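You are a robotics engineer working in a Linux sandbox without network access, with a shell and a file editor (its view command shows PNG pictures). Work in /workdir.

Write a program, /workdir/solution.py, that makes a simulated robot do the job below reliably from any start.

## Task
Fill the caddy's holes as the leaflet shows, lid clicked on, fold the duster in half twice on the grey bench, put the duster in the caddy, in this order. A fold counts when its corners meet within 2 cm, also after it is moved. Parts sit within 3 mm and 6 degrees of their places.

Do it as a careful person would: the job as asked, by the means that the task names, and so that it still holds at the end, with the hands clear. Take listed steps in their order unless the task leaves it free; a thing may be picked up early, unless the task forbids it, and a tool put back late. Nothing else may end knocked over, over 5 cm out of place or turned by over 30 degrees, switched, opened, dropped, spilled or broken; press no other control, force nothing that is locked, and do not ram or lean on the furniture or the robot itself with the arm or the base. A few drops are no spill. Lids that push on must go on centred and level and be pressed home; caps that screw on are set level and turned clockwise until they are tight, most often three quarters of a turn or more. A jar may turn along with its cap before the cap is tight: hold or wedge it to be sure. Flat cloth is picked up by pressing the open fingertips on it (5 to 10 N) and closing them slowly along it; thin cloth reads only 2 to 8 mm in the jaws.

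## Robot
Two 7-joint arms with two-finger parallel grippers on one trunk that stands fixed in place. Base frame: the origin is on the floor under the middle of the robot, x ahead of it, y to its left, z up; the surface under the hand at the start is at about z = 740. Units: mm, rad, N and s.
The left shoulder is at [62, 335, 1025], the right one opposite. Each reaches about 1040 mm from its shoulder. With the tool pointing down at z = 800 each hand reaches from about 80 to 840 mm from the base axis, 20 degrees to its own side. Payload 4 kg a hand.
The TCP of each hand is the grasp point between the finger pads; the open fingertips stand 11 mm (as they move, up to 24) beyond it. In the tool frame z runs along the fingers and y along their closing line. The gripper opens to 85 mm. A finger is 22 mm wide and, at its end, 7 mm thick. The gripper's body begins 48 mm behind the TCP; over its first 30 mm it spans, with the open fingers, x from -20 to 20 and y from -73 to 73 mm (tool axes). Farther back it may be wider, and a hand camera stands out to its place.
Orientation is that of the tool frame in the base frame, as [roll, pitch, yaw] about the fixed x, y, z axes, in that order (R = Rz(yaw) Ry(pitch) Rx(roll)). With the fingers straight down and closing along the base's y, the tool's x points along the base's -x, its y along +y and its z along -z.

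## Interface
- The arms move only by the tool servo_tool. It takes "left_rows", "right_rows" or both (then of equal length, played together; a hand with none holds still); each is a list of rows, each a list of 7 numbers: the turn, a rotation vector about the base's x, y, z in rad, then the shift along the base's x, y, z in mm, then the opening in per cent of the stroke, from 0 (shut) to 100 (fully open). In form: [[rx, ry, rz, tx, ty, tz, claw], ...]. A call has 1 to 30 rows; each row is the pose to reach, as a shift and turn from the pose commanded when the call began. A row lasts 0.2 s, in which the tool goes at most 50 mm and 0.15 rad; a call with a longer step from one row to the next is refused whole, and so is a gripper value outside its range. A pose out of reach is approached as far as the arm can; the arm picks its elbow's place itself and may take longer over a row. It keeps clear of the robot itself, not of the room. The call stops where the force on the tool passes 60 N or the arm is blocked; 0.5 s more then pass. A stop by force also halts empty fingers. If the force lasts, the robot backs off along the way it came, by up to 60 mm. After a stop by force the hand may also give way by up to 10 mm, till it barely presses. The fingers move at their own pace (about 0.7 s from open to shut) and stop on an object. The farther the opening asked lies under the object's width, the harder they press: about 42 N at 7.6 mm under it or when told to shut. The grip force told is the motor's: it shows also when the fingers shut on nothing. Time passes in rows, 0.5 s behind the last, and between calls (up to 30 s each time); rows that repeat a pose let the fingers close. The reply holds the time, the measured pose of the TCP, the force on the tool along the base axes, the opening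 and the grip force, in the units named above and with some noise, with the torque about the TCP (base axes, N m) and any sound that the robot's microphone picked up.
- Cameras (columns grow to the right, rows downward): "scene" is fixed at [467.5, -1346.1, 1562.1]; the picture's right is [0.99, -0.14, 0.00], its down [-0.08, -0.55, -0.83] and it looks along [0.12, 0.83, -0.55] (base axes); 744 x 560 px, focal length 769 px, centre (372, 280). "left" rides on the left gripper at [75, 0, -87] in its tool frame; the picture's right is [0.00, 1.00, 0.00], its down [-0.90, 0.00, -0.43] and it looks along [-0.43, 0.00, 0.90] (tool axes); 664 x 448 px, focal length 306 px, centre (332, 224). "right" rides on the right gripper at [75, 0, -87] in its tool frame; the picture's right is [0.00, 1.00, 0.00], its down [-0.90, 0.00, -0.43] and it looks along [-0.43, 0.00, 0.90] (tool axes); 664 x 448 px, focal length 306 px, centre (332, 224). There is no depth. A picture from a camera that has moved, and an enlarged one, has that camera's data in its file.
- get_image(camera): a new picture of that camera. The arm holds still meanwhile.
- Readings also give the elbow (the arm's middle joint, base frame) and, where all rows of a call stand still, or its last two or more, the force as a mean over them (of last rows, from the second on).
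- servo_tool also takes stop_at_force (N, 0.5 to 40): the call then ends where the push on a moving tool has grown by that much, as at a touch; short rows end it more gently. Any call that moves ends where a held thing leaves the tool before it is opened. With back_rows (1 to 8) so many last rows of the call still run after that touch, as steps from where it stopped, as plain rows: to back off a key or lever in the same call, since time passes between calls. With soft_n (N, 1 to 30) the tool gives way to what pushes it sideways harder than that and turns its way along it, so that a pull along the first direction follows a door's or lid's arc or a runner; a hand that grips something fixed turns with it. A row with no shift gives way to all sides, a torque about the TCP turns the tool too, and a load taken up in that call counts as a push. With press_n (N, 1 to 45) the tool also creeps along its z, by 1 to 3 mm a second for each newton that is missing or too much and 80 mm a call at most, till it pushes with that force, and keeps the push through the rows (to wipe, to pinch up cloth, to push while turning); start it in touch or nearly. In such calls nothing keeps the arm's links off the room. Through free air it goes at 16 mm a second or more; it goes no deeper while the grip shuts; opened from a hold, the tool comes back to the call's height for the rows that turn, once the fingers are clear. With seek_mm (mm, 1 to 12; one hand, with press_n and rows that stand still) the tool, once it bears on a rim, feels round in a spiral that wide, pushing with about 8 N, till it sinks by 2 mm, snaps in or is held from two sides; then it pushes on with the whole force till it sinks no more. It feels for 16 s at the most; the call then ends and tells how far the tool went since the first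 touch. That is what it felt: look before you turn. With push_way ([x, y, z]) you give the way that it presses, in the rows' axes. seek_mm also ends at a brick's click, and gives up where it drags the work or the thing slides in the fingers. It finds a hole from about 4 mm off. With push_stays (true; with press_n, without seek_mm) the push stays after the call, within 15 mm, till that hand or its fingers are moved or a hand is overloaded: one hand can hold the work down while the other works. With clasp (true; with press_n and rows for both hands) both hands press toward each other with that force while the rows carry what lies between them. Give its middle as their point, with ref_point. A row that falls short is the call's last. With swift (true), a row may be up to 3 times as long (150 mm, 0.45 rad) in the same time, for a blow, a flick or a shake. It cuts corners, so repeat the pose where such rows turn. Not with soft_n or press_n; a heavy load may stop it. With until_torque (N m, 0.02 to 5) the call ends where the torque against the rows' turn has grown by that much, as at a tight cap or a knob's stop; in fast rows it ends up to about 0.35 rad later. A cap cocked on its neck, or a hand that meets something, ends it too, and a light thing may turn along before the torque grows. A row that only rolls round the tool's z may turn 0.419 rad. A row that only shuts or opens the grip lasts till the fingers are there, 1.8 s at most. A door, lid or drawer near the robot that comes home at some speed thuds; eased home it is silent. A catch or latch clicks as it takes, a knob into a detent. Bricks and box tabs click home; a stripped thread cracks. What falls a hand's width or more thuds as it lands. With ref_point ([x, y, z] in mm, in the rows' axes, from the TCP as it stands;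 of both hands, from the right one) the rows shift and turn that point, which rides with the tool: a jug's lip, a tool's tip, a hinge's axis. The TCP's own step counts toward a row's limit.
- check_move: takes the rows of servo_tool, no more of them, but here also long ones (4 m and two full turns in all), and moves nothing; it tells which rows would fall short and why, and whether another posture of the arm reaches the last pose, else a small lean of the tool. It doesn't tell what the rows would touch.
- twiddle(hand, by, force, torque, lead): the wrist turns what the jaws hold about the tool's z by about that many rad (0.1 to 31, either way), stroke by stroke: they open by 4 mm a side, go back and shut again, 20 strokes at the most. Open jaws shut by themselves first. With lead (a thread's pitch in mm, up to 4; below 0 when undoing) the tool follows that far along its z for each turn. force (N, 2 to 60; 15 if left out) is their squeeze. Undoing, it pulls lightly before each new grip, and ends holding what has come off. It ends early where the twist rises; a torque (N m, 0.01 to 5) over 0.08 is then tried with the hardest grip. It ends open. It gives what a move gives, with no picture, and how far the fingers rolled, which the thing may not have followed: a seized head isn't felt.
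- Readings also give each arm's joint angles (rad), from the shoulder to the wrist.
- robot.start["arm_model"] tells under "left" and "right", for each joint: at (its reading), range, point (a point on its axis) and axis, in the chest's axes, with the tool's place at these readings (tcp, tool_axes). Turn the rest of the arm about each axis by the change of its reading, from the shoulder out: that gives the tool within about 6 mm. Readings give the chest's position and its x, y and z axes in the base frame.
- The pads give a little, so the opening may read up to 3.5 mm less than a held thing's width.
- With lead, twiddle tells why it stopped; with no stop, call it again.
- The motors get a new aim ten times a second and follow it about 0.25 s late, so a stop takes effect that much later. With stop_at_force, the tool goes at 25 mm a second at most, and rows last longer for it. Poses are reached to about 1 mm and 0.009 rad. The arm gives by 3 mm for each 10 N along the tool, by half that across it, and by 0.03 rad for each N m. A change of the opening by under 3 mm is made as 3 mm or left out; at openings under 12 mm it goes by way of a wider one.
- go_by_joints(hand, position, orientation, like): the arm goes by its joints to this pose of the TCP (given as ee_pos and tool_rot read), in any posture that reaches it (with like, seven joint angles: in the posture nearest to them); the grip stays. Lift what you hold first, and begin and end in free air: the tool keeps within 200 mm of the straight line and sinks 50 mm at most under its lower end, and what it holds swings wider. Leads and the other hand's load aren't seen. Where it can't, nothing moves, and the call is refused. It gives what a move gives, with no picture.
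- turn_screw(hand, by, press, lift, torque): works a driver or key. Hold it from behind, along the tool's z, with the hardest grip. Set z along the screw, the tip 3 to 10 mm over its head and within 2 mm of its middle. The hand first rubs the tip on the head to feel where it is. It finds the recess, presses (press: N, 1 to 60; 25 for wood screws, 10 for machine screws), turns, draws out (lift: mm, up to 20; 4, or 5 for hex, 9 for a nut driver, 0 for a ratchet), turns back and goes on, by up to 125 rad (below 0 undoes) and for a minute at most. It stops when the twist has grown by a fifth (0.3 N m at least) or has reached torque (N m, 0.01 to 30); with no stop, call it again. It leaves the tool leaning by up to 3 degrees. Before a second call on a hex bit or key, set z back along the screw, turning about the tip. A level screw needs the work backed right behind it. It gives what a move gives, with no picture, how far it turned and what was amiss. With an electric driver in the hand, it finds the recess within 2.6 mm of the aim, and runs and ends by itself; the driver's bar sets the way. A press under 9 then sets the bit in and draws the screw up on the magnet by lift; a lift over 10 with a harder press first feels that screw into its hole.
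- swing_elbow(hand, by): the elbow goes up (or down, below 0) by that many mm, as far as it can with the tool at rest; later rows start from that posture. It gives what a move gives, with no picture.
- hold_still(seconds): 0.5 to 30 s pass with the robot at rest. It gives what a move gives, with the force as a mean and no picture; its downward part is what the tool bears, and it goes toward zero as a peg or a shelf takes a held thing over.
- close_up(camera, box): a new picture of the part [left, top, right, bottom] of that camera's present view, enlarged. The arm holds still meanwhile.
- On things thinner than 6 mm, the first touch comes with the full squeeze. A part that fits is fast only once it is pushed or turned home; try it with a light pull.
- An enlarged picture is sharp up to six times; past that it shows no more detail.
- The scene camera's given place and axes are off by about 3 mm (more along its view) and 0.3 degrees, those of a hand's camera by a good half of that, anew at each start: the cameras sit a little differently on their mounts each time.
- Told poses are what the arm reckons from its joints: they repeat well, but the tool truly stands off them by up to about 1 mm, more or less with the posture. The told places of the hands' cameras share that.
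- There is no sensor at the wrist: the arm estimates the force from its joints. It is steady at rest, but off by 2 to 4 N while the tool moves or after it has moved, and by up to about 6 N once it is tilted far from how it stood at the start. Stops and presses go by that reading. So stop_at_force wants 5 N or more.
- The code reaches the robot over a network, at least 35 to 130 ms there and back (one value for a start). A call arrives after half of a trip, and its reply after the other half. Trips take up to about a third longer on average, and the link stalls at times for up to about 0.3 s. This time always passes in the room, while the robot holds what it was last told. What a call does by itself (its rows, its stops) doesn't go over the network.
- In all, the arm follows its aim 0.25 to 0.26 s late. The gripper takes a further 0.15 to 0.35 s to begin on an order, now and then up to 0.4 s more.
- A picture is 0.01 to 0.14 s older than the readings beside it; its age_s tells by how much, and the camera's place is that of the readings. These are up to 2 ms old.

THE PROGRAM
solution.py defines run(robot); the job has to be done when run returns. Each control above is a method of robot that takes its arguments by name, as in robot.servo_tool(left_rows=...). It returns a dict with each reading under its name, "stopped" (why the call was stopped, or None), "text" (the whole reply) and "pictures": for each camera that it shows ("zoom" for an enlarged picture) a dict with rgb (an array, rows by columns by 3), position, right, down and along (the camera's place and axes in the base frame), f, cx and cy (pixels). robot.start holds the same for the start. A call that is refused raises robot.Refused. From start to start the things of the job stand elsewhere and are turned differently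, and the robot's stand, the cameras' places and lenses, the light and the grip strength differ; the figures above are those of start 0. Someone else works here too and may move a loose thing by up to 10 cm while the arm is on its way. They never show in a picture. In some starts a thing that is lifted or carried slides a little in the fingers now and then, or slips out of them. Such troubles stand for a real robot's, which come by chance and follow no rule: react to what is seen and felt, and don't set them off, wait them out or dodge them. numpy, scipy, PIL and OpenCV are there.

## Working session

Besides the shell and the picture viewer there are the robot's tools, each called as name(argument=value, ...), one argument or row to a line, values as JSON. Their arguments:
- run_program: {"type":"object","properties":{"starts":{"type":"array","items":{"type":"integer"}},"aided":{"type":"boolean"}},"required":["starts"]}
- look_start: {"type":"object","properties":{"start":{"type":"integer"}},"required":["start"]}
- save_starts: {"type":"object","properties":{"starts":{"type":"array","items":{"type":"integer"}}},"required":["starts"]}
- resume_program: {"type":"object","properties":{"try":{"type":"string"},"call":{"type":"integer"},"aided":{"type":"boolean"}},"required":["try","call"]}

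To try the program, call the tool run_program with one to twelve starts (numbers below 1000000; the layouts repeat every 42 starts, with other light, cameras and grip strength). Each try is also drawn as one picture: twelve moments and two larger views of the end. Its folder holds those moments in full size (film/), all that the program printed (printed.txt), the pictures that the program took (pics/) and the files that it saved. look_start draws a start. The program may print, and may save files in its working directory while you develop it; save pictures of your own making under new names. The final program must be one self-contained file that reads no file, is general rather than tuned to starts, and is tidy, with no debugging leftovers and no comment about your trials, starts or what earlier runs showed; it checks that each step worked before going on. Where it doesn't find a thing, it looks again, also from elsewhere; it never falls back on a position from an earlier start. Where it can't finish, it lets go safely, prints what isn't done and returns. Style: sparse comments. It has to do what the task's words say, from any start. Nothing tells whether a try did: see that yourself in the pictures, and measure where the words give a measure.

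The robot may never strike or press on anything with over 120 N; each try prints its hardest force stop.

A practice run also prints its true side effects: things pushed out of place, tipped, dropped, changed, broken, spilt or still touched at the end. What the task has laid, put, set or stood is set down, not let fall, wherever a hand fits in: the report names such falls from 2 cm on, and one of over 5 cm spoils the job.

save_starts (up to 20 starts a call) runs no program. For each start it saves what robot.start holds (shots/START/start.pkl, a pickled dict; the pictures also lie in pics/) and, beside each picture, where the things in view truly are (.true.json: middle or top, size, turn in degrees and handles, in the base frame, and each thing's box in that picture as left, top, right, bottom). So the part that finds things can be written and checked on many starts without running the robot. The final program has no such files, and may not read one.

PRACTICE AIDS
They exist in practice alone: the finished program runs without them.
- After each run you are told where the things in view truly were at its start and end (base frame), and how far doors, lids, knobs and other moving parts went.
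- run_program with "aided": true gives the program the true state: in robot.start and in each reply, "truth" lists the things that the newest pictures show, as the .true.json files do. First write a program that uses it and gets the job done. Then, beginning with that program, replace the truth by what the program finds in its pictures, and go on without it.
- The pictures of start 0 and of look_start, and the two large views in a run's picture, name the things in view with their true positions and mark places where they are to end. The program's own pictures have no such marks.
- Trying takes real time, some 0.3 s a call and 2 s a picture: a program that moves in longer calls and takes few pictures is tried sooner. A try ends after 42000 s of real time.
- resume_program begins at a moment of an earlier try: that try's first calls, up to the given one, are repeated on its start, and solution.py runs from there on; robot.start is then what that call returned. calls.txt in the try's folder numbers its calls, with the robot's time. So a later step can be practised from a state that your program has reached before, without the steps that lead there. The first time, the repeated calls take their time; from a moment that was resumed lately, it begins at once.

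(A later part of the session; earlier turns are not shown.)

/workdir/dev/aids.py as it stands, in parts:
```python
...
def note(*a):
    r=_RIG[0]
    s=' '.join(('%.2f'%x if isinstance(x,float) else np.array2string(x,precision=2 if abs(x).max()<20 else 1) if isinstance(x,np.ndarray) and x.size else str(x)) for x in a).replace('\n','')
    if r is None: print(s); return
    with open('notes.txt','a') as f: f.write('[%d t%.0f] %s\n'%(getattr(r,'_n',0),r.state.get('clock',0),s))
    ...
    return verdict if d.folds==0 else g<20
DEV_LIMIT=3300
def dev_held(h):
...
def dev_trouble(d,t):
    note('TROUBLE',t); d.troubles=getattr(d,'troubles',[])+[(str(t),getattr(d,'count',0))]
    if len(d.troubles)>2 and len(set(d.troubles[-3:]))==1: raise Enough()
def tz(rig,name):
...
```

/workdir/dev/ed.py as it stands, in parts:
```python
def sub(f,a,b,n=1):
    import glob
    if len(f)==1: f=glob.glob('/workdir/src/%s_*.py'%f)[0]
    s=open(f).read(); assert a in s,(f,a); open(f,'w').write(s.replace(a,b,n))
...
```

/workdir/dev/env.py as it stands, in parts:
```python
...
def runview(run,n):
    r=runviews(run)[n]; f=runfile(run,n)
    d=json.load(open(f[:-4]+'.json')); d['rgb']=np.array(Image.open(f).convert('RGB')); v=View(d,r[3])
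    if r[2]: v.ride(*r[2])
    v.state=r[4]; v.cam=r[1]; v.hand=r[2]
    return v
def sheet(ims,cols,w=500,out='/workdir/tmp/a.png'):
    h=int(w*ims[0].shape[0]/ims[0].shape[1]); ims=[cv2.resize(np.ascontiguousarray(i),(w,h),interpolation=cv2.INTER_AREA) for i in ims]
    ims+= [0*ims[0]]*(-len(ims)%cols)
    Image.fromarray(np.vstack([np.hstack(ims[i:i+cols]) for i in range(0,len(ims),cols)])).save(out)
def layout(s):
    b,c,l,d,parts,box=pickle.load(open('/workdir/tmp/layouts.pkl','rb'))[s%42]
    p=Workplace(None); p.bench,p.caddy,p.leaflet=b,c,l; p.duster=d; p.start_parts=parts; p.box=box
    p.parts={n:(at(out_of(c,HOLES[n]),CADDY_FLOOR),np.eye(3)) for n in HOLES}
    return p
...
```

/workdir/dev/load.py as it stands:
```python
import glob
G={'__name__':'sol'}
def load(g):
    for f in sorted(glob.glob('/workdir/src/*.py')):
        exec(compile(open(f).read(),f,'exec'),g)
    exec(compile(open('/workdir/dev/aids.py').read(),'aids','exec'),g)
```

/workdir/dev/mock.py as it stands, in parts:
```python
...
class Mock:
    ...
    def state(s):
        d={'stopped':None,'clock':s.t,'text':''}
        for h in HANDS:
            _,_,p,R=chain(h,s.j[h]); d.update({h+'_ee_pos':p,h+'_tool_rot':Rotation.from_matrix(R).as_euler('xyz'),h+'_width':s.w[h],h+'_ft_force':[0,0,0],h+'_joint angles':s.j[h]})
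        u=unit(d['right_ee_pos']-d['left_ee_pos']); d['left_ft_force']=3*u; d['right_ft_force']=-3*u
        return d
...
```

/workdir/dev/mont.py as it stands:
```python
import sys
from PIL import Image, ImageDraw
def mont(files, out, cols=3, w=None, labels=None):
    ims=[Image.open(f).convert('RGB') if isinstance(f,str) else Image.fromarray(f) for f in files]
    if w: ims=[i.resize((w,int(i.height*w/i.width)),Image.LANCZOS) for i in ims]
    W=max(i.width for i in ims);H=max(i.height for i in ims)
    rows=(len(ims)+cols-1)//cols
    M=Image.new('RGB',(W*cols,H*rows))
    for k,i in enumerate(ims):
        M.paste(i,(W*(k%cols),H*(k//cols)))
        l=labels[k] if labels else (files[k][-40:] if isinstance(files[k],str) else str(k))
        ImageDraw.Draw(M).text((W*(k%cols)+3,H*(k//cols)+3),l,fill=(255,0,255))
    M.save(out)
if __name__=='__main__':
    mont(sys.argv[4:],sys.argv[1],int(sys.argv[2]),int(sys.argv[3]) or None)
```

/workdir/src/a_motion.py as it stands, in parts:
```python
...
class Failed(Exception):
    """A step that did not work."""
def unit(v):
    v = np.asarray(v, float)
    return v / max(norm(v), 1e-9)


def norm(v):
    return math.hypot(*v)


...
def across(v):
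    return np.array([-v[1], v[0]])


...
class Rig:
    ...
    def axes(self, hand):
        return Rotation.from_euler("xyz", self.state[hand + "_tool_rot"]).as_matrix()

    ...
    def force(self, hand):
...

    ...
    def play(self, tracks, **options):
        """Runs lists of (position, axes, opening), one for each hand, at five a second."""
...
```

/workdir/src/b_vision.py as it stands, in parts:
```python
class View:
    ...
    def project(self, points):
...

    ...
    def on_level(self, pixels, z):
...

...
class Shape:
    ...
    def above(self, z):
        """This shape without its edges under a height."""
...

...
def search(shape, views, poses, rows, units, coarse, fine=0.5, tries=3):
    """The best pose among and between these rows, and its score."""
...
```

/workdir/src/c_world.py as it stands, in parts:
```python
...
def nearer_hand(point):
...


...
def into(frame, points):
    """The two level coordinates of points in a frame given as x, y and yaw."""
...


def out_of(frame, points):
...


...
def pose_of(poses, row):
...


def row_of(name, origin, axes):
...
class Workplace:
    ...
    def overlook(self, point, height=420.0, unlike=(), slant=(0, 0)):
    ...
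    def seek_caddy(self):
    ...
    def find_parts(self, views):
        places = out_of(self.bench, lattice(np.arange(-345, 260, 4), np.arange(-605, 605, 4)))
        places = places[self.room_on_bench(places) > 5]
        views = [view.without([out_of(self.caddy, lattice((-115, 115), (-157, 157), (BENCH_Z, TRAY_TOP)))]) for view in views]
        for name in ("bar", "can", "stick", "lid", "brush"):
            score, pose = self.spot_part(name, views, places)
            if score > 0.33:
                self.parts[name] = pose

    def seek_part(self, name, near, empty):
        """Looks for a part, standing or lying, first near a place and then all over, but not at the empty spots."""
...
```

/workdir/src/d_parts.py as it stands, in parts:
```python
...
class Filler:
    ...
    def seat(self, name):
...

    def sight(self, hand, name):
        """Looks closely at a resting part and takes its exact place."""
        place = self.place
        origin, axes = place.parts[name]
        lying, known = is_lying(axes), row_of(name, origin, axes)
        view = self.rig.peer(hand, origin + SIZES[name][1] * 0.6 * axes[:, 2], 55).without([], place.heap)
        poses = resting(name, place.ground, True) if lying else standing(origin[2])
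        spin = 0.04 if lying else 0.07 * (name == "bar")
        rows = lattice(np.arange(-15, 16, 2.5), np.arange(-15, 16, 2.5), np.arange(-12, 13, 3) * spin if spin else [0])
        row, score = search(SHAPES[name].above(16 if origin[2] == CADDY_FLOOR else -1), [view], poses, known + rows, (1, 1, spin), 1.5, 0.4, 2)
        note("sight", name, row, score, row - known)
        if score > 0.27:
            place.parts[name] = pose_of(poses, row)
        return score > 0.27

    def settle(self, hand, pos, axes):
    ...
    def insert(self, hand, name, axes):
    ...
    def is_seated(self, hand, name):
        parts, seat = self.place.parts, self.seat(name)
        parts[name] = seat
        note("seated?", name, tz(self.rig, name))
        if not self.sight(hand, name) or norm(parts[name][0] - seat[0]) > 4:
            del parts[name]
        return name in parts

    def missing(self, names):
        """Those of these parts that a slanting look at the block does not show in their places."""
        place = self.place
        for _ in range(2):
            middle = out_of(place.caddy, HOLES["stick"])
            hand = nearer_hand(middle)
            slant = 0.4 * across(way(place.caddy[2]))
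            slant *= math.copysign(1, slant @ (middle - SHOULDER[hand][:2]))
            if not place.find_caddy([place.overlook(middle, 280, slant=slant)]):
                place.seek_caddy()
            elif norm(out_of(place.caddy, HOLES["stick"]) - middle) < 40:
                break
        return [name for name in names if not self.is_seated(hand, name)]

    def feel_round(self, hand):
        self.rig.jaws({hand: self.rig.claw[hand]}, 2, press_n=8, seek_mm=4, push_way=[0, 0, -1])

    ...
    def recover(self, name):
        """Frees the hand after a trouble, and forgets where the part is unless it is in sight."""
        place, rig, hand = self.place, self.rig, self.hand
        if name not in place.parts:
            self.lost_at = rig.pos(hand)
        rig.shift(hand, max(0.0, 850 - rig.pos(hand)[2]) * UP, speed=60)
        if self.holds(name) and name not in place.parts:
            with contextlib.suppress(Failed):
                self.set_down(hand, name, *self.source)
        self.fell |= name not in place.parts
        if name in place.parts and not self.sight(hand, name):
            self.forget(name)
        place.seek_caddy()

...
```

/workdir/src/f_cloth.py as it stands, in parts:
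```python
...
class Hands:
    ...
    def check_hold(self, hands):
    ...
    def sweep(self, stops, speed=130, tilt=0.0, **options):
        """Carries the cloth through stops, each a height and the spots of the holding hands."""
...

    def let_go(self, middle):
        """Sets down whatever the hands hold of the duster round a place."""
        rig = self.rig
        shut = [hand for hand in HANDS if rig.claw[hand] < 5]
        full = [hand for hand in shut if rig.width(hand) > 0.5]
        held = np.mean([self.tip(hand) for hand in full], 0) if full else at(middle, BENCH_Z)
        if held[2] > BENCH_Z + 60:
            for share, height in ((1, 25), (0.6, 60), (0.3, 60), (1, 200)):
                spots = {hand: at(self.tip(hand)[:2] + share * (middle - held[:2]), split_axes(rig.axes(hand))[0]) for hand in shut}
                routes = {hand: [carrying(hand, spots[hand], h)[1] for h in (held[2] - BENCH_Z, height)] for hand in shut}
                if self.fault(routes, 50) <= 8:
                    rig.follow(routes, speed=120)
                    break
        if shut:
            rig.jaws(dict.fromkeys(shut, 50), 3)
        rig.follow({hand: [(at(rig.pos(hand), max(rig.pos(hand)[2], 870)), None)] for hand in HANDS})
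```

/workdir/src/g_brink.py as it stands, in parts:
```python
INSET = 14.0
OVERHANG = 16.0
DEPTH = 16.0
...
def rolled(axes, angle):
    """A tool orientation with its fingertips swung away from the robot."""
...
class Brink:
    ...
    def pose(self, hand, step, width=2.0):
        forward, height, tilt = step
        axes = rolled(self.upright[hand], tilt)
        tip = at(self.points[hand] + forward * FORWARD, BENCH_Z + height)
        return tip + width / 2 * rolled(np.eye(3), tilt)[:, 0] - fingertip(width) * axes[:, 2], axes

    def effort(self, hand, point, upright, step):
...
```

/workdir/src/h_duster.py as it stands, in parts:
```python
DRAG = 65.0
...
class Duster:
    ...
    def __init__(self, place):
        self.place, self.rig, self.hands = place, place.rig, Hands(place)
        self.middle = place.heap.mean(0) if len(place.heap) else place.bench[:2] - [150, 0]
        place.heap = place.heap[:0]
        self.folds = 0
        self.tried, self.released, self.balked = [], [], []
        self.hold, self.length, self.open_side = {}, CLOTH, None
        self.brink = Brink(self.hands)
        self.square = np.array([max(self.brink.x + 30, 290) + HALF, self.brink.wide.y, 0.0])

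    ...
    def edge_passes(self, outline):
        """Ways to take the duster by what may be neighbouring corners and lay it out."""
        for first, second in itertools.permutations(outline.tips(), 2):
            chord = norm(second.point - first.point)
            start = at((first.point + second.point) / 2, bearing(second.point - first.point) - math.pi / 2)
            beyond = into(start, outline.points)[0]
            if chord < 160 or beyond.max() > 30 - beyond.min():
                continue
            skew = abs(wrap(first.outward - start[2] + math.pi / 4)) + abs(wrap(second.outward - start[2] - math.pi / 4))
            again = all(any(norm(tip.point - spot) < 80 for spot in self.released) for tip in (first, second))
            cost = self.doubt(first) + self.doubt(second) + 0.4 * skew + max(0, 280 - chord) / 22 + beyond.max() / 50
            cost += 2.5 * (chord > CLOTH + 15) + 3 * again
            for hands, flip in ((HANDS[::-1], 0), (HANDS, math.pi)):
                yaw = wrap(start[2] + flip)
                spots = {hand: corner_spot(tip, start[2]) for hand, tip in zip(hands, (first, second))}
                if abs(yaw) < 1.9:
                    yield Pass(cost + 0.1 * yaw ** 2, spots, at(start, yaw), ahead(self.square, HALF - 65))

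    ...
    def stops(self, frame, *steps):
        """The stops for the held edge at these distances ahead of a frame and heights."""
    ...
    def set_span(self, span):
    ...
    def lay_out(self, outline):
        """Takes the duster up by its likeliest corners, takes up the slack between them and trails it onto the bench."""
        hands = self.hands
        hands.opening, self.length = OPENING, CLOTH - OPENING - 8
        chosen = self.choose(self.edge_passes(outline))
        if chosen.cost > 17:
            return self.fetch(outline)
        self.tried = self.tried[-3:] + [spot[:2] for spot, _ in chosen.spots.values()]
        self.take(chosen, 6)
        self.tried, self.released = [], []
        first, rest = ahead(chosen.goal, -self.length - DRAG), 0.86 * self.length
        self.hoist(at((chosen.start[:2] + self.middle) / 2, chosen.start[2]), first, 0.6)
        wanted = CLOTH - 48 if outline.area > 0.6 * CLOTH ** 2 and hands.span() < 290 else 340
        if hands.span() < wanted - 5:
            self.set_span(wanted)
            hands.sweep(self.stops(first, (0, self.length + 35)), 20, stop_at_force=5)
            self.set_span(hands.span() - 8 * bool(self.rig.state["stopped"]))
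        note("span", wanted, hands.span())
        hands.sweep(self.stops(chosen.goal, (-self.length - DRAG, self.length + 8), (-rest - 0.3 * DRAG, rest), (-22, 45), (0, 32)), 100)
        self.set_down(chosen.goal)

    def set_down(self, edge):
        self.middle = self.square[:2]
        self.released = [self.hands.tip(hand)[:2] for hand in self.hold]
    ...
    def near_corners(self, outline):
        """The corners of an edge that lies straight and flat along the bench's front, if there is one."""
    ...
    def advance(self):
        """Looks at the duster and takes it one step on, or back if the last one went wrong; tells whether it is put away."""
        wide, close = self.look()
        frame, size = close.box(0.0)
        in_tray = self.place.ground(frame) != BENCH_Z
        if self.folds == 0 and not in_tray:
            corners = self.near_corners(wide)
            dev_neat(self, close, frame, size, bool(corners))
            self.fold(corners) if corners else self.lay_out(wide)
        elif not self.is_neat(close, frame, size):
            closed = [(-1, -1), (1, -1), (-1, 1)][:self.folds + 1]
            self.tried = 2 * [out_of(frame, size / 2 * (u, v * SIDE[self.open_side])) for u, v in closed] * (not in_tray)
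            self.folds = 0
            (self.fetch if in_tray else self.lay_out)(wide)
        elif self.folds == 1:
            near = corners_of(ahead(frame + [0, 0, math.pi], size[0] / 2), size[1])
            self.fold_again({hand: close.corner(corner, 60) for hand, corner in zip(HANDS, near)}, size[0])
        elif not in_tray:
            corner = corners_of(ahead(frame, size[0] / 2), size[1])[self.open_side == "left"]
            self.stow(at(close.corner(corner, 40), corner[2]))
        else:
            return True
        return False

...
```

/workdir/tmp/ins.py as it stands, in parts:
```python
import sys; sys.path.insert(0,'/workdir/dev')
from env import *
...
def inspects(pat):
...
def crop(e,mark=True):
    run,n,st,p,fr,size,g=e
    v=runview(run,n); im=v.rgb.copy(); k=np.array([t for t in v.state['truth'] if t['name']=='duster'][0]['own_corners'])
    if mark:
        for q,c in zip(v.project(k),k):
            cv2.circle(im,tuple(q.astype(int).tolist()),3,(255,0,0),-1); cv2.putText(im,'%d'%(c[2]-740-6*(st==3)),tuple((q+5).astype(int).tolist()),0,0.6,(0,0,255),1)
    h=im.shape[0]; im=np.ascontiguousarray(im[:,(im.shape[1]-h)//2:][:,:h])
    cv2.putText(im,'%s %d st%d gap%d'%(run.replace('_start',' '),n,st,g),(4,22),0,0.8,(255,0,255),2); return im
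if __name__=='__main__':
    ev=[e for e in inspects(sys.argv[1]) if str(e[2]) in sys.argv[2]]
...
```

View /workdir/tmp/a.png

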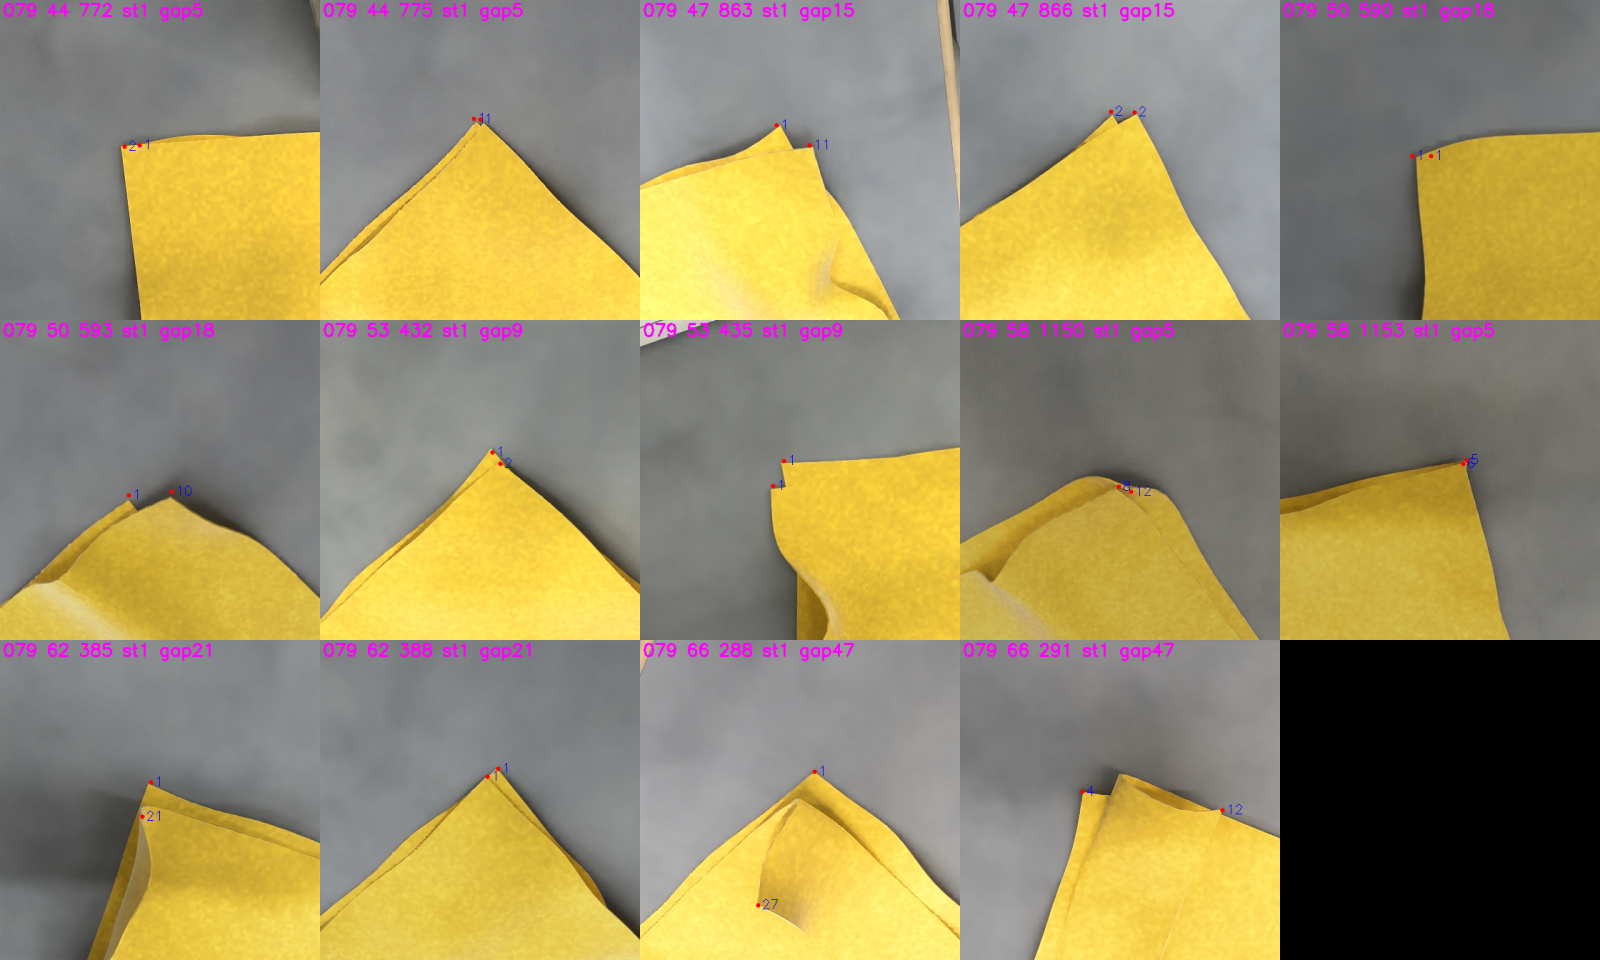

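View /workdir/tmp/b.png

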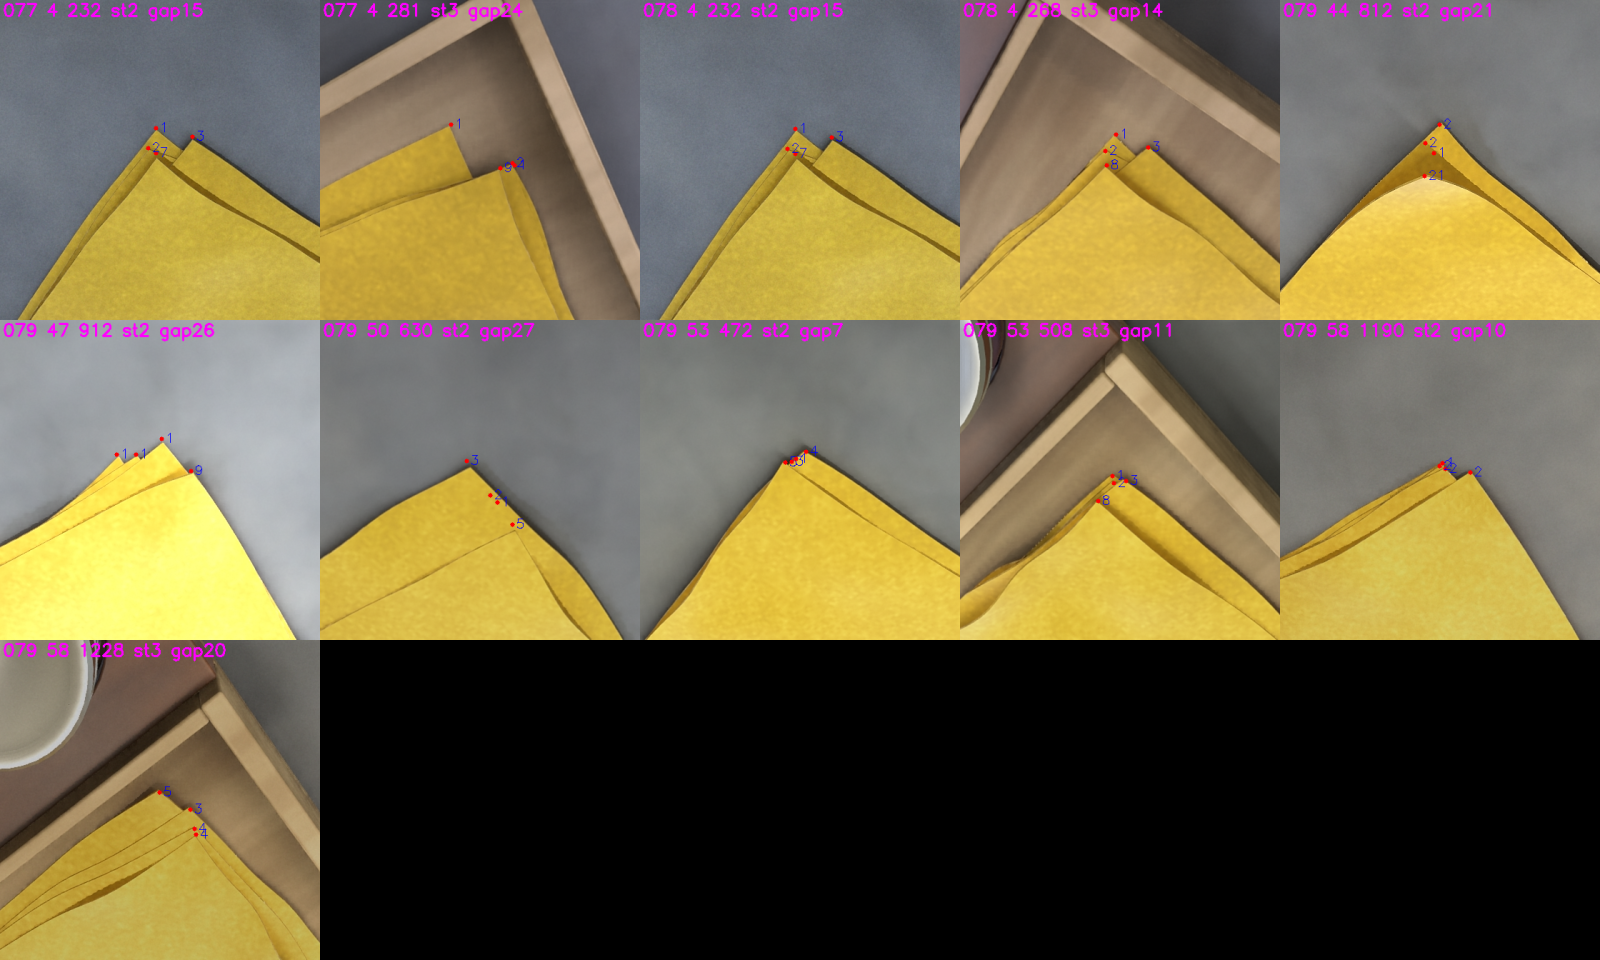

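```bash
cd /workdir && cp -r src tmp/src_079 && cat dev/ed.py && cat > tmp/e.py <<'EOF'
import sys; sys.path.insert(0,'/workdir/dev')
from ed import *
# seated checks
sub('d','''    def sight(self, hand, name):
''','''    def sight(self, hand, name, seated=False):
''')
sub('d','SHAPES[name].above(16 if origin[2] == CADDY_FLOOR else -1)','SHAPES[name].above(BLOCK_TOP - origin[2] if seated else -1)')
sub('d','''        if score > 0.27:
            place.parts[name] = pose_of(poses, row)
        return score > 0.27
''','''        found = score > (0.2 if seated else 0.27)
        if found:
            place.parts[name] = pose_of(poses, row)
        return found
''')
sub('d','if not self.sight(hand, name) or norm(parts[name][0] - seat[0]) > 4:','if not self.sight(hand, name, True) or norm(parts[name][0] - seat[0]) > 4.5:')
s=open('/workdir/src/d_parts.py').read()
a=s.index('    def missing(self, names):'); b=s.index('    def feel_round')
s=s[:a]+'''    def missing(self, names):
        """Those of these parts that no slanting look at the block shows in their places."""
        place = self.place
        for tilt in (0.4, 0.3, -0.3):
            if names:
                middle, slant = out_of(place.caddy, HOLES["stick"]), across(way(place.caddy[2]))
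                hand = nearer_hand(middle)
                place.overlook(middle, 280, slant=tilt * slant * math.copysign(1, slant @ (middle - SHOULDER[hand][:2])))
                names = [name for name in names if not self.is_seated(hand, name)]
            if names:
                place.seek_caddy()
        return names

'''+s[b:]
open('/workdir/src/d_parts.py','w').write(s)
# stretch
sub('f','''    def let_go(self, middle):''','''    def stretch(self, most):
        """Takes the hands apart in small steps until the cloth between them pulls; the first steps show the slack reading."""
        rig, span, pulls = self.rig, self.span(), []
        line, poses = unit(self.tip("left") - self.tip("right")), {hand: (rig.pos(hand), rig.axes(hand)) for hand in HANDS}
        for now in np.arange(min(span, most) - 20, most + 1, 8):
            rig.play({hand: [(pos + (now - span) / 2 * SIDE[hand] * line, axes, 0)] * 3 for hand, (pos, axes) in poses.items()})
            self.check_hold(HANDS)
            pulls.append((rig.force("right") - rig.force("left")) @ line / 2)
            if len(pulls) > 3:
                before, pull = pulls[-2:] - np.median(pulls[1:-1])
                if pull > 2.2 or min(before, pull) > 1:
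                    break
        note("pulls", span, now, np.array(pulls))
        return now - 10

    def let_go(self, middle):''')
s=open('/workdir/src/h_duster.py').read()
a=s.index('        wanted = CLOTH - 48 if'); b=s.index('        hands.sweep(self.stops(chosen.goal, (-self.length - DRAG, self.length + 8)')
s=s[:a]+'''        span = hands.stretch(380)
        self.set_span(span)
        note("span", span)
'''+s[b:]
s=s.replace('''(-22, 45), (0, 32)), 100)
        self.set_down(chosen.goal)

    def set_down''','''(-22, 45), (0, 32)), 100)
        self.set_down(chosen.goal)
        self.opposite = span > CLOTH - 15

    def set_down''')
s=s.replace('cost += 2.5 * (chord > CLOTH + 15) + 3 * again','cost += 4 * (chord > CLOTH + 15) + (3 + 9 * self.opposite) * again')
s=s.replace('self.hold, self.length, self.open_side = {}, CLOTH, None','self.hold, self.length, self.open_side, self.opposite = {}, CLOTH, None, False')
open('/workdir/src/h_duster.py','w').write(s)
# plate
sub('g','''        axes = rolled(self.upright[hand], tilt)
        tip = at(''','''        axes = rolled(self.upright[hand], tilt)
        if self.x < PLATE_EDGE + 85:  # the knuckle has to stay above the robot's plate
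            height = max(height, 50 * tilt + 35 * axes[1, 2] ** 2 - 43.5)
        tip = at(''')
sub('g','''INSET = 14.0
''','''PLATE_EDGE = 160.0
INSET = 14.0
''')
EOF
python3 tmp/e.py; grep -n -B8 -A25 "met something on its way" runs/079_start50/notes.txt | cut -c1-230 | head -60; n=$(grep -m1 "met something on its way" runs/079_start50/notes.txt | sed -e 's/^\[\([0-9]*\) .*/\1/'); sed -n "$((n-2)),$((n+6))p" runs/079_start50/trace.txt | sed -e 's/ C\[\[.*\]\]//' | cut -c1-300
```

```text
def sub(f,a,b,n=1):
    import glob
    if len(f)==1: f=glob.glob('/workdir/src/%s_*.py'%f)[0]
    s=open(f).read(); assert a in s,(f,a); open(f,'w').write(s.replace(a,b,n))
def between(f,a,b,new):
    import glob
    if len(f)==1: f=glob.glob('/workdir/src/%s_*.py'%f)[0]
    s=open(f).read(); i=s.index(a); j=s.index(b,i) if b else len(s); open(f,'w').write(s[:i]+new+s[j:])
46-[90 t140] home bar [ 0.15 -0.33  0.41] [ 0.4  0.5 -0.6]
47-[92 t144] seated? bar (777.0, 0)
48-[93 t144] sight bar [ 630.  -262.8   -3.1] 0.54 [-0.07 -0.6   0.01]
49-[93 t144] plan brush [2.89 2.52] right True
50-[95 t148] sight brush [571.2 248.9   0. ] 0.43 [-0.25 -1.27  0.  ]
51-[99 t156] grip brush 20.90 33.20 [ 0.07  0.07 -0.09]
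52-[102 t161] slide brush 42.00 0.26 TRUE(tool) [-33.1  -0.7  43.6] tilt 15 pitch 0.4
53-[104 t163] block brush [-0.19  0.33  0.05 -0.89] 0.69 [0.69]
54:[106 t167] TROUBLE the brush met something on its way down
55-[109 t173] slide brush -1.00 0.20 TRUE(tool) [-16.1  -0.9   4.3] tilt 15 pitch 0.4
56-[113 t179] sight brush [582.2 259.7  -0. ] 0.04 [10.95 10.81  0.  ]
57-[115 t184] caddy [ 674.2 -374.5    3.2] 0.61
58-[119 t190] spot brush False [ 748.7 -272.6    0. ] 0.19
59-[119 t190] spot brush True [ 731.6 -295.1    0. ] 0.40
60-[119 t190] plan brush [inf inf inf inf inf inf inf inf inf inf inf inf inf inf inf inf inf inf inf inf inf inf inf inf] left False
61-[119 t190] TROUBLE no hand can take the brush to its place
62-[124 t197] spot brush False [ 727.2 -273.1    0. ] 0.12
63-[124 t197] spot brush True [ 710.5 -278.     2.5] 0.30
64-[128 t203] spot brush False [ 662.6 -228.     0. ] 0.18
65-[128 t203] spot brush True [ 714.4 -285.8    2.7] 0.50
66-[128 t203] plan brush [inf inf inf inf inf inf inf inf inf inf inf inf inf inf inf inf inf inf inf inf inf inf inf inf] left False
67-[128 t203] TROUBLE no hand can take the brush to its place
68-[132 t209] spot brush False [ 705.6 -251.4    0. ] 0.16
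69-[132 t209] spot brush True [ 612.2 -276.5    0.5] 0.30
70-[136 t215] spot brush False [ 699.4 -228.3    0. ] 0.21
71-[136 t215] spot brush True [ 714.2 -285.4    2.7] 0.51
72-[136 t215] plan brush [inf inf inf inf inf inf inf inf inf inf inf inf inf inf inf inf inf inf inf inf inf inf inf inf] left False
73-[136 t215] TROUBLE no hand can take the brush to its place
74-[140 t221] spot brush False [ 705.4 -251.2    0. ] 0.15
75-[140 t221] spot brush True [ 599.6 -256.5    0. ] 0.29
76-[144 t227] spot brush False [ 662.  -227.4    0. ] 0.18
77-[144 t227] spot brush True [ 714.1 -285.3    2.7] 0.51
78-[144 t227] plan brush [inf inf inf inf inf inf inf inf inf inf inf inf inf inf inf inf inf inf inf inf inf inf inf inf] left False
79-[144 t227] TROUBLE no hand can take the brush to its place
104 t163.0 (213s) close_up {'camera': 'right', 'box': [163, 103, 499, 329]}  
105 t164.3 (215s) servo_tool {'right_rows': 2} r [ 579.7 -260.3  908.1] hd-30 lean[ 20. -11.] w21.1 F[-0.4  0.2 -0.5] J[ 0.3  0.5  0.   1.8  0.5  0.6 -1.2]  
106 t167.3 (219s) servo_tool {'right_rows': 5, 'stop_at_force': 12} r [ 580.6 -261.3  863.5] hd-29 lean[ 20. -11.] w21.1 F[ 0.6  0.9 -0.2] J[ 0.4  0.6  0.1  1.8  0.5  0.5 -1.2]  stopped in row 5 (right hand): the force on the tool changed by as much as was asked; the commanded pose now lies on the r
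107 t168.2 (220s) servo_tool {'right_rows': 1} r [ 579.5 -260.7  863.7] hd-29 lean[ 20. -11.] w21.1 F[0.5 1.6 0. ] J[ 0.4  0.6  0.1  1.9  0.5  0.5 -1.2]  
108 t172.7 (226s) servo_tool {'right_rows': 19} r [568.4 245.9 860.3] hd45 lean[16. 16.] w21.1 F[ 2.2 -0.1 -0.8] J[ 0.7  1.  -0.4  0.9  0.5  0.9 -0.3]  
109 t172.7 (227s) close_up {'camera': 'right', 'box': [182, 171, 480, 373]}  
110 t175.2 (230s) servo_tool {'right_rows': 7, 'stop_at_force': 10} r [570.4 248.5 840. ] hd45 lean[17. 16.] w21.1 F[ 0.8 -0.1  0.5] J[ 0.7  1.1 -0.4  0.9  0.5  0.8 -0.4]  stopped in row 7 (right hand): the force on the tool changed by as much as was asked; the commanded pose now lies on the row's l
111 t177.3 (232s) servo_tool {'right_rows': 5} r [570.3 248.4 839.7] hd45 lean[17. 16.] w29.5 F[ 0.8 -0.1 -0.2] J[ 0.7  1.1 -0.4  0.9  0.5  0.8 -0.4]  
112 t178.9 (233s) servo_tool {'right_rows': 5} r [570.7 248.6 927.2] hd45 lean[17. 16.] w29.5 F[ 0.8  0.9 -0.6] J[ 0.7  1.  -0.4  0.8  0.5  1.  -0.3]  
```

```bash
cd /workdir && grep -l "left the" runs/*/trace.txt | wc -l; ls -d runs/*/cp_filled.pkl | wc -l; cat > tmp/dr.py <<'EOF'
import sys; sys.path.insert(0,'/workdir/dev')
from env import *
import re
seen=set()
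for f in sorted(glob.glob('/workdir/runs/*/notes.txt')):
    run=f.split('/')[-2]; s=int(run.split('start')[1].split('_')[0]); L=open(f).read().split('\n')
    if not os.path.exists(f[:-9]+'trace.txt') or run[:3] in('013','014','015'): continue
    T={int(l.split()[0]):l for l in open(f[:-9]+'trace.txt') if l[0].isdigit()}
    name=None
    for l in L:
        m=re.match(r'\[(\d+) t(\d+)\] grip (\w+)',l)
        if m: name,n0,t0=m[3],int(m[1]),int(m[2])
        m=re.match(r'\[(\d+) t(\d+)\] TROUBLE (the load left|the \w+ is not in the jaws)',l)
        if m and name and 'duster' not in l:
            P=lambda n:np.array(re.search(r' [lr] \[(.*?)\]',T[n])[1].split(),float)
            try: a,b=P(n0),P(int(m[1]))
            except Exception: continue
            c=layout(s).caddy
            print(run,name,int(m[1]),'dt',int(m[2])-t0,'dist %.0f'%norm((b-a)[:2]),'z %.0f'%b[2],'uv',np.array(into(c,b)).round(),'from',np.array(into(c,a)).round())
EOF
python3 tmp/dr.py; grep -h "slide " runs/079*/notes.txt | awk '$5>2.1 || $5<-2.1' | cut -c1-120; grep -A12 "TROUBLE the load left" runs/079_start62/notes.txt | cut -c1-160 | tail -14
```

```text
72
94
012_start1 can 19 dt 1 dist 0 z 805 uv [-254. -686.] from [-255. -686.]
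012_start15 lid 118 dt 4 dist 61 z 804 uv [ 163. -135.] from [ 223. -151.]
012_start24 brush 140 dt 5 dist 377 z 867 uv [ 50. -60.] from [-100.  286.]
012_start3 lid 127 dt 4 dist 271 z 864 uv [-419.   35.] from [-671.  134.]
012_start3 brush 339 dt 6 dist 414 z 865 uv [3. 3.] from [-407.   54.]
012_start9 bar 83 dt 2 dist 16 z 860 uv [-455. -102.] from [-471. -101.]
012_start9 brush 149 dt 0 dist 0 z 772 uv [102. -30.] from [102. -30.]
012_start9 brush 160 dt 0 dist 0 z 774 uv [-105.  114.] from [-105.  114.]
012_start9 brush 172 dt 0 dist 0 z 772 uv [100. -33.] from [100. -33.]
018_start10 bar 75 dt 4 dist 248 z 834 uv [479. 146.] from [701. 257.]
018_start13 lid 35 dt 6 dist 581 z 867 uv [ -12. -195.] from [  -3. -775.]
018_start13 bar 173 dt 4 dist 175 z 832 uv [ -24. -490.] from [ -51. -663.]
018_start13 bar 189 dt 4 dist 351 z 858 uv [  37. -215.] from [ -35. -558.]
018_start13 bar 204 dt 2 dist 136 z 860 uv [  51. -147.] from [  19. -279.]
018_start30 can 19 dt 4 dist 267 z 856 uv [ -65. -167.] from [-153. -420.]
018_start30 bar 113 dt 1 dist 1 z 790 uv [ -52. -557.] from [ -51. -556.]
018_start5 bar 73 dt 3 dist 200 z 838 uv [ 218. -346.] from [ 331. -510.]
018_start5 bar 88 dt 1 dist 1 z 790 uv [ 256. -398.] from [ 255. -398.]
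019_start28 lid 35 dt 7 dist 533 z 868 uv [-22. -99.] from [ 479. -282.]
019_start28 lid 74 dt 3 dist 111 z 853 uv [ 52. -55.] from [161. -74.]
019_start6 lid 46 dt 5 dist 336 z 865 uv [-240. -349.] from [-447. -613.]
020_start21 lid 35 dt 3 dist 129 z 804 uv [-207. -511.] from [-263. -627.]
037_start23 lid 34 dt 0 dist 0 z 763 uv [ 121. -282.] from [ 121. -282.]
039_start7 can 20 dt 6 dist 260 z 837 uv [-180. -366.] from [  -1. -555.]
070_start0 stick 58 dt 6 dist 389 z 915 uv [365.  81.] from [ 664. -167.]
070_start1 can 18 dt 4 dist 93 z 915 uv [-223. -598.] from [-255. -686.]
070_start1 can 34 dt 2 dist 1 z 811 uv [-240. -659.] from [-240. -660.]
070_start1 can 50 dt 2 dist 0 z 810 uv [-240. -659.] from [-241. -660.]
070_start24 can 18 dt 1 dist 0 z 804 uv [-62. 347.] from [-62. 347.]
070_start7 bar 80 dt 4 dist 355 z 851 uv [ -37. -342.] from [ -90. -693.]
071_start0 can 19 dt 3 dist 121 z 814 uv [526. -84.] from [647. -88.]
071_start0 bar 91 dt 5 dist 418 z 850 uv [314. -97.] from [730. -69.]
071_start15 bar 102 dt 3 dist 169 z 840 uv [206.   6.] from [357.  82.]
071_start21 lid 34 dt 4 dist 136 z 805 uv [-205. -504.] from [-262. -628.]
071_start4 lid 32 dt 0 dist 0 z 763 uv [-610. -365.] from [-610. -365.]
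071_start4 brush 102 dt 4 dist 171 z 915 uv [-160. -244.] from [-310. -325.]
071_start7 bar 79 dt 5 dist 420 z 857 uv [ -11. -281.] from [ -90. -694.]
076_start3 can 19 dt 3 dist 135 z 837 uv [-190.  124.] from [-303.  200.]
076_start3 stick 75 dt 3 dist 202 z 843 uv [-152.   -7.] from [-311.  118.]
076_start3 brush 121 dt 6 dist 478 z 864 uv [ 53. -77.] from [-407.   53.]
076_start3 brush 175 dt 10 dist 106 z 814 uv [-274.   94.] from [-341.   12.]
076_start4 stick 60 dt 4 dist 385 z 856 uv [-112. -160.] from [-467. -308.]
076_start7 can 20 dt 7 dist 323 z 848 uv [-113. -252.] from [  -1. -555.]
079_start58 can 19 dt 3 dist 87 z 860 uv [132. -99.] from [ 218. -110.]
079_start58 stick 389 dt 2 dist 19 z 868 uv [   1. -116.] from [ -18. -118.]
079_start61 lid 38 dt 9 dist 733 z 865 uv [-14.  38.] from [386. 652.]
079_start62 lid 50 dt 5 dist 384 z 863 uv [-107.  -92.] from [-238.  269.]
079_start66 lid 38 dt 3 dist 143 z 806 uv [-25. 436.] from [ -1. 577.]
079_start66 lid 53 dt 3 dist 95 z 803 uv [-33. 381.] from [-17. 474.]
079_start66 bar 113 dt 3 dist 224 z 820 uv [-149.  391.] from [-132.  615.]
[20 t42] slide can 5.50 0.45 TRUE(tool) [-0.   0.5 -0.3] tilt 0 pitch 0.0
[158 t274] slide stick -5.00 0.31 TRUE(tool) [-5.5  0.   0.4] tilt 0 pitch 0.0
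[343 t586] slide bar 14.50 0.53 TRUE(tool) [-1.1 -0.4 16. ] tilt 1 pitch 0.0
[20 t35] slide can 6.00 0.43 TRUE(tool) [-1.2  0.6 -0.3] tilt 0 pitch -0.0
[434 t684] slide stick 10.00 0.40 TRUE(tool) [-4.5 -0.  15.1] tilt 1 pitch -0.0
[489 t779] slide bar -3.50 0.66 TRUE(tool) [ 3.8  0.3 -5.5] tilt 0 pitch 0.0
[20 t36] slide can 6.00 0.66 TRUE(tool) [ 0.2 -0.8 -0.3] tilt 0 pitch 0.2
[102 t161] slide brush 42.00 0.26 TRUE(tool) [-33.1  -0.7  43.6] tilt 15 pitch 0.4
[274 t435] slide stick 10.00 0.43 TRUE(tool) [-5.  -0.9 16.2] tilt 1 pitch 0.0
[298 t475] slide bar 17.50 0.52 TRUE(tool) [-1.5 -0.6 18.7] tilt 1 pitch 0.0
[170 t299] slide stick 7.50 0.42 TRUE(tool) [-8.6 -0.7 15.8] tilt 0 pitch 0.0
[192 t326] slide stick 10.00 0.44 TRUE(tool) [-4.5 -0.5 15.7] tilt 1 pitch -0.0
[84 t151] slide bar 34.00 0.54 TRUE(tool) [-2.7  0.5 28.9] tilt 15 pitch 0.4
[126 t216] slide brush 10.00 0.35 TRUE(tool) [-0.4 -0.4 -0.2] tilt 0 pitch 0.2
[351 t622] slide bar 9.50 0.58 TRUE(tool) [-7.4  0.6 13.4] tilt 1 pitch 0.4
[193 t329] slide stick 7.50 0.48 TRUE(tool) [-8.9  0.7 16.8] tilt 1 pitch 0.0
[215 t359] slide stick 6.50 0.45 TRUE(tool) [-9.1  0.4 15.9] tilt 2 pitch 0.0
[237 t385] slide stick 5.50 0.43 TRUE(tool) [-10.7   0.1  16. ] tilt 0 pitch -0.0
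[259 t414] slide stick 6.50 0.46 TRUE(tool) [-9.3  0.6 15.8] tilt 1 pitch -0.0
[280 t441] slide stick 5.50 0.45 TRUE(tool) [-9.9  0.4 15.8] tilt 1 pitch 0.0
[302 t467] slide stick 5.50 0.45 TRUE(tool) [-9.9  0.7 15.8] tilt 1 pitch 0.0
[324 t494] slide stick 6.00 0.44 TRUE(tool) [-10.2  -0.3  16.5] tilt 1 pitch -0.0
[346 t519] slide stick 5.50 0.44 TRUE(tool) [-10.7   0.8  15.8] tilt 1 pitch 0.0
[368 t546] slide stick 7.50 0.46 TRUE(tool) [-9.6 -0.1 18.1] tilt 0 pitch 0.0
[20 t47] slide can 3.50 0.43 TRUE(tool) [-0.9  0.   3.4] tilt 1 pitch 0.0
[90 t151] slide stick 14.00 0.52 TRUE(tool) [ 1.4  0.7 20.8] tilt 1 pitch 0.0
[50 t89] TROUBLE the load left the fingers
[53 t93] caddy [ 638.2 -246.5    6. ] 0.71
[57 t98] spot lid False [ 500.4 -274.7    0. ] 0.24
[61 t103] spot lid False [621.2  29.9   0. ] 0.24
[65 t108] spot lid False [644.2  77.7   0. ] 0.12
[69 t114] spot lid False [ 488.3 -261.1    0. ] 0.24
[73 t124] spot lid False [ 806.2 -167.8    0. ] 0.29
[77 t129] spot lid False [709.5  90.8   0. ] 0.13
[81 t135] spot lid False [ 817.8 -132.9    0. ] 0.29
[81 t135] FAILED the lid was not found
[81 t135] plan stick [3.93 0.25] right True
[84 t141] sight stick [ 444.1 -249.2    0. ] 0.56 [-0.72 -1.3   0.  ]
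[87 t147] grip stick 25.60 41.80 [-0.4  -0.11  0.13]
```

```bash
cd /workdir && cat > tmp/e.py <<'EOF'
import sys; sys.path.insert(0,'/workdir/dev')
from ed import *
sub('d','''                self.set_down(hand, name, *self.source)
        self.fell''','''                self.set_down(hand, name, *self.source)
                self.lost_at = None
        self.fell''')
sub('c','''                if score > 0.33:
                    self.parts[name] = pose
                    return
        raise Failed(f"the {name} was not found")''','''                if score > 0.33 and all(norm(row_of(name, *pose)[:2] - spot) > 8 for spot in empty):
                    self.parts[name] = pose
                    return
        raise Failed(f"the {name} was not found")''')
sub('h','''            corners = self.near_corners(wide)
''','''            corners = self.near_corners(wide) if self.scoops < 2 else None
            self.scoops = self.scoops + 1 if corners else 0
''')
sub('h','''        self.folds = 0
        self.tried, self.released''','''        self.folds = self.scoops = 0
        self.tried, self.released''')
sub('dev/aids.py','DEV_LIMIT=3300','''DEV_LIMIT=2300
import builtins as _b
def print(*a,**k):
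    if not (a and 'trying again' in str(a[0])): _b.print(*a,**k)''')
sub('dev/aids.py',"[(str(t),getattr(d,'count',0))]","[str(t)]")
sub('dev/aids.py',"len(d.troubles)>2 and len(set(d.troubles[-3:]))==1","len(d.troubles)>3 and len(set(d.troubles[-4:]))==1")
EOF
python3 tmp/e.py; cat tmp/m2.py | head -40; grep -n "force" dev/mock.py | head; cat > tmp/v1.py <<'EOF'
import sys; sys.path.insert(0,'/workdir/tmp')
from ins import *
def rect(e,k=4,lo=-20,hi=60):
    run,n,st,p,fr,size,g=e; v=runview(run,n)
    su,sv=np.sign(into(fr,p)); K=out_of(fr,size/2*(su,sv)); U=-su*way(fr[2]); V=-sv*across(way(fr[2]))
    s=np.arange(lo,hi,1/k); z=CLOTH_Z+6*(st==3)
    P=at(K,z)+s[None,:,None]*at(U,0)+s[:,None,None]*at(V,0); px=v.project(P).astype(np.float32)
    kk=np.array([t for t in v.state['truth'] if t['name']=='duster'][0]['own_corners']); kk=kk[np.linalg.norm(kk[:,:2]-K,axis=1)<80]
    q=v.on_level(v.project(kk),z)[:,:2]-K
    return v,px,np.c_[q@U,q@V],kk
if __name__=='__main__':
  ims=[]
  for e in inspects('07[79]')[:]:
    if e[2]==1 and e[6]<14: continue
    v,px,q,kk=rect(e)
    g=cv2.remap(v.log[...,:2].mean(2),px,None,cv2.INTER_LINEAR)
    sm=cv2.GaussianBlur(g,(0,0),0.7); gx,gy=(cv2.Sobel(sm,cv2.CV_32F,i,1-i,scale=.125) for i in (1,0))
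    xx,xy,yy=(cv2.GaussianBlur(a,(0,0),3) for a in (gx*gx,gx*gy,gy*gy)); d=np.hypot(xx-yy,2*xy); l1,l2=(xx+yy+d)/2,(xx+yy-d)/2
    s=np.sqrt(l1)-np.sqrt(np.maximum(l2,0)); n=np.median(np.sqrt(l2[160:,160:]))
    im=np.repeat(np.clip(s/n*60,0,255).astype(np.uint8)[...,None],3,2)
    for a in q: cv2.circle(im,tuple(((a+20)*4).astype(int).tolist()),2,(255,0,0),-1)
    cv2.putText(im,'%s %d g%d'%(e[0][-2:],e[1],e[6]),(4,20),0,.6,(255,0,255),2); ims.append(im)
  sheet(ims,6,260)
EOF
python3 tmp/v1.py
```

```text
import sys; sys.path.insert(0,'/workdir/dev')
from mock import *
from m1 import FO
def one(s):
    p,d=setup(s); rng=np.random.default_rng(s); out=[]
    R=Outline; p.picture=lambda h:__import__('types').SimpleNamespace(without=lambda x:0); p.rig.peer=lambda *a:0
    for k in range(4):
        LOG.clear(); f=d.square+[*rng.normal(0,12,2),k*math.pi/2+rng.normal(0,.15)]
        o=outline_of(rect(f,150,150)); T=o.tips(); dd=rng.choice([1,2.3])
        T=[t._replace(doubt=dd if into(f,t.point)[0]>0 else 5) for t in T]; o.tips=lambda:T; env.Outline=FO
        def look(z=0): d.hands.go({h:d.lookout(h,d.square[:2]) for h in HANDS},STROKE); return o
        d.look=look; d.middle=d.square[:2]; d.released=[]; d.tried=[]; d.balked=[]
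        try: d.fold(); look()
        except Failed as e:
            out.append('\n  %d %.0f %s %s'%(k,dd,e,' | '.join(l for l in LOG if 'FAULT' in l)[-130:])); p.rig.robot=Mock(); p.rig.state=dict(p.rig.robot.start)
        env.Outline=R
    return s,''.join(out)
if __name__=='__main__':
    import multiprocessing as mp
    for s,r in mp.Pool(2).imap(one,[int(a) for a in sys.argv[1:]] or range(42)):
        if r: print(s,r.replace('  ',' '))
16:            _,_,p,R=chain(h,s.j[h]); d.update({h+'_ee_pos':p,h+'_tool_rot':Rotation.from_matrix(R).as_euler('xyz'),h+'_width':s.w[h],h+'_ft_force':[0,0,0],h+'_joint angles':s.j[h]})
17:        u=unit(d['right_ee_pos']-d['left_ee_pos']); d['left_ft_force']=3*u; d['right_ft_force']=-3*u/workdir/tmp/v1.py:19: RuntimeWarning: invalid value encountered in sqrt
  s=np.sqrt(l1)-np.sqrt(np.maximum(l2,0)); n=np.median(np.sqrt(l2[160:,160:]))
/workdir/tmp/v1.py:20: RuntimeWarning: invalid value encountered in cast
  im=np.repeat(np.clip(s/n*60,0,255).astype(np.uint8)[...,None],3,2)
```

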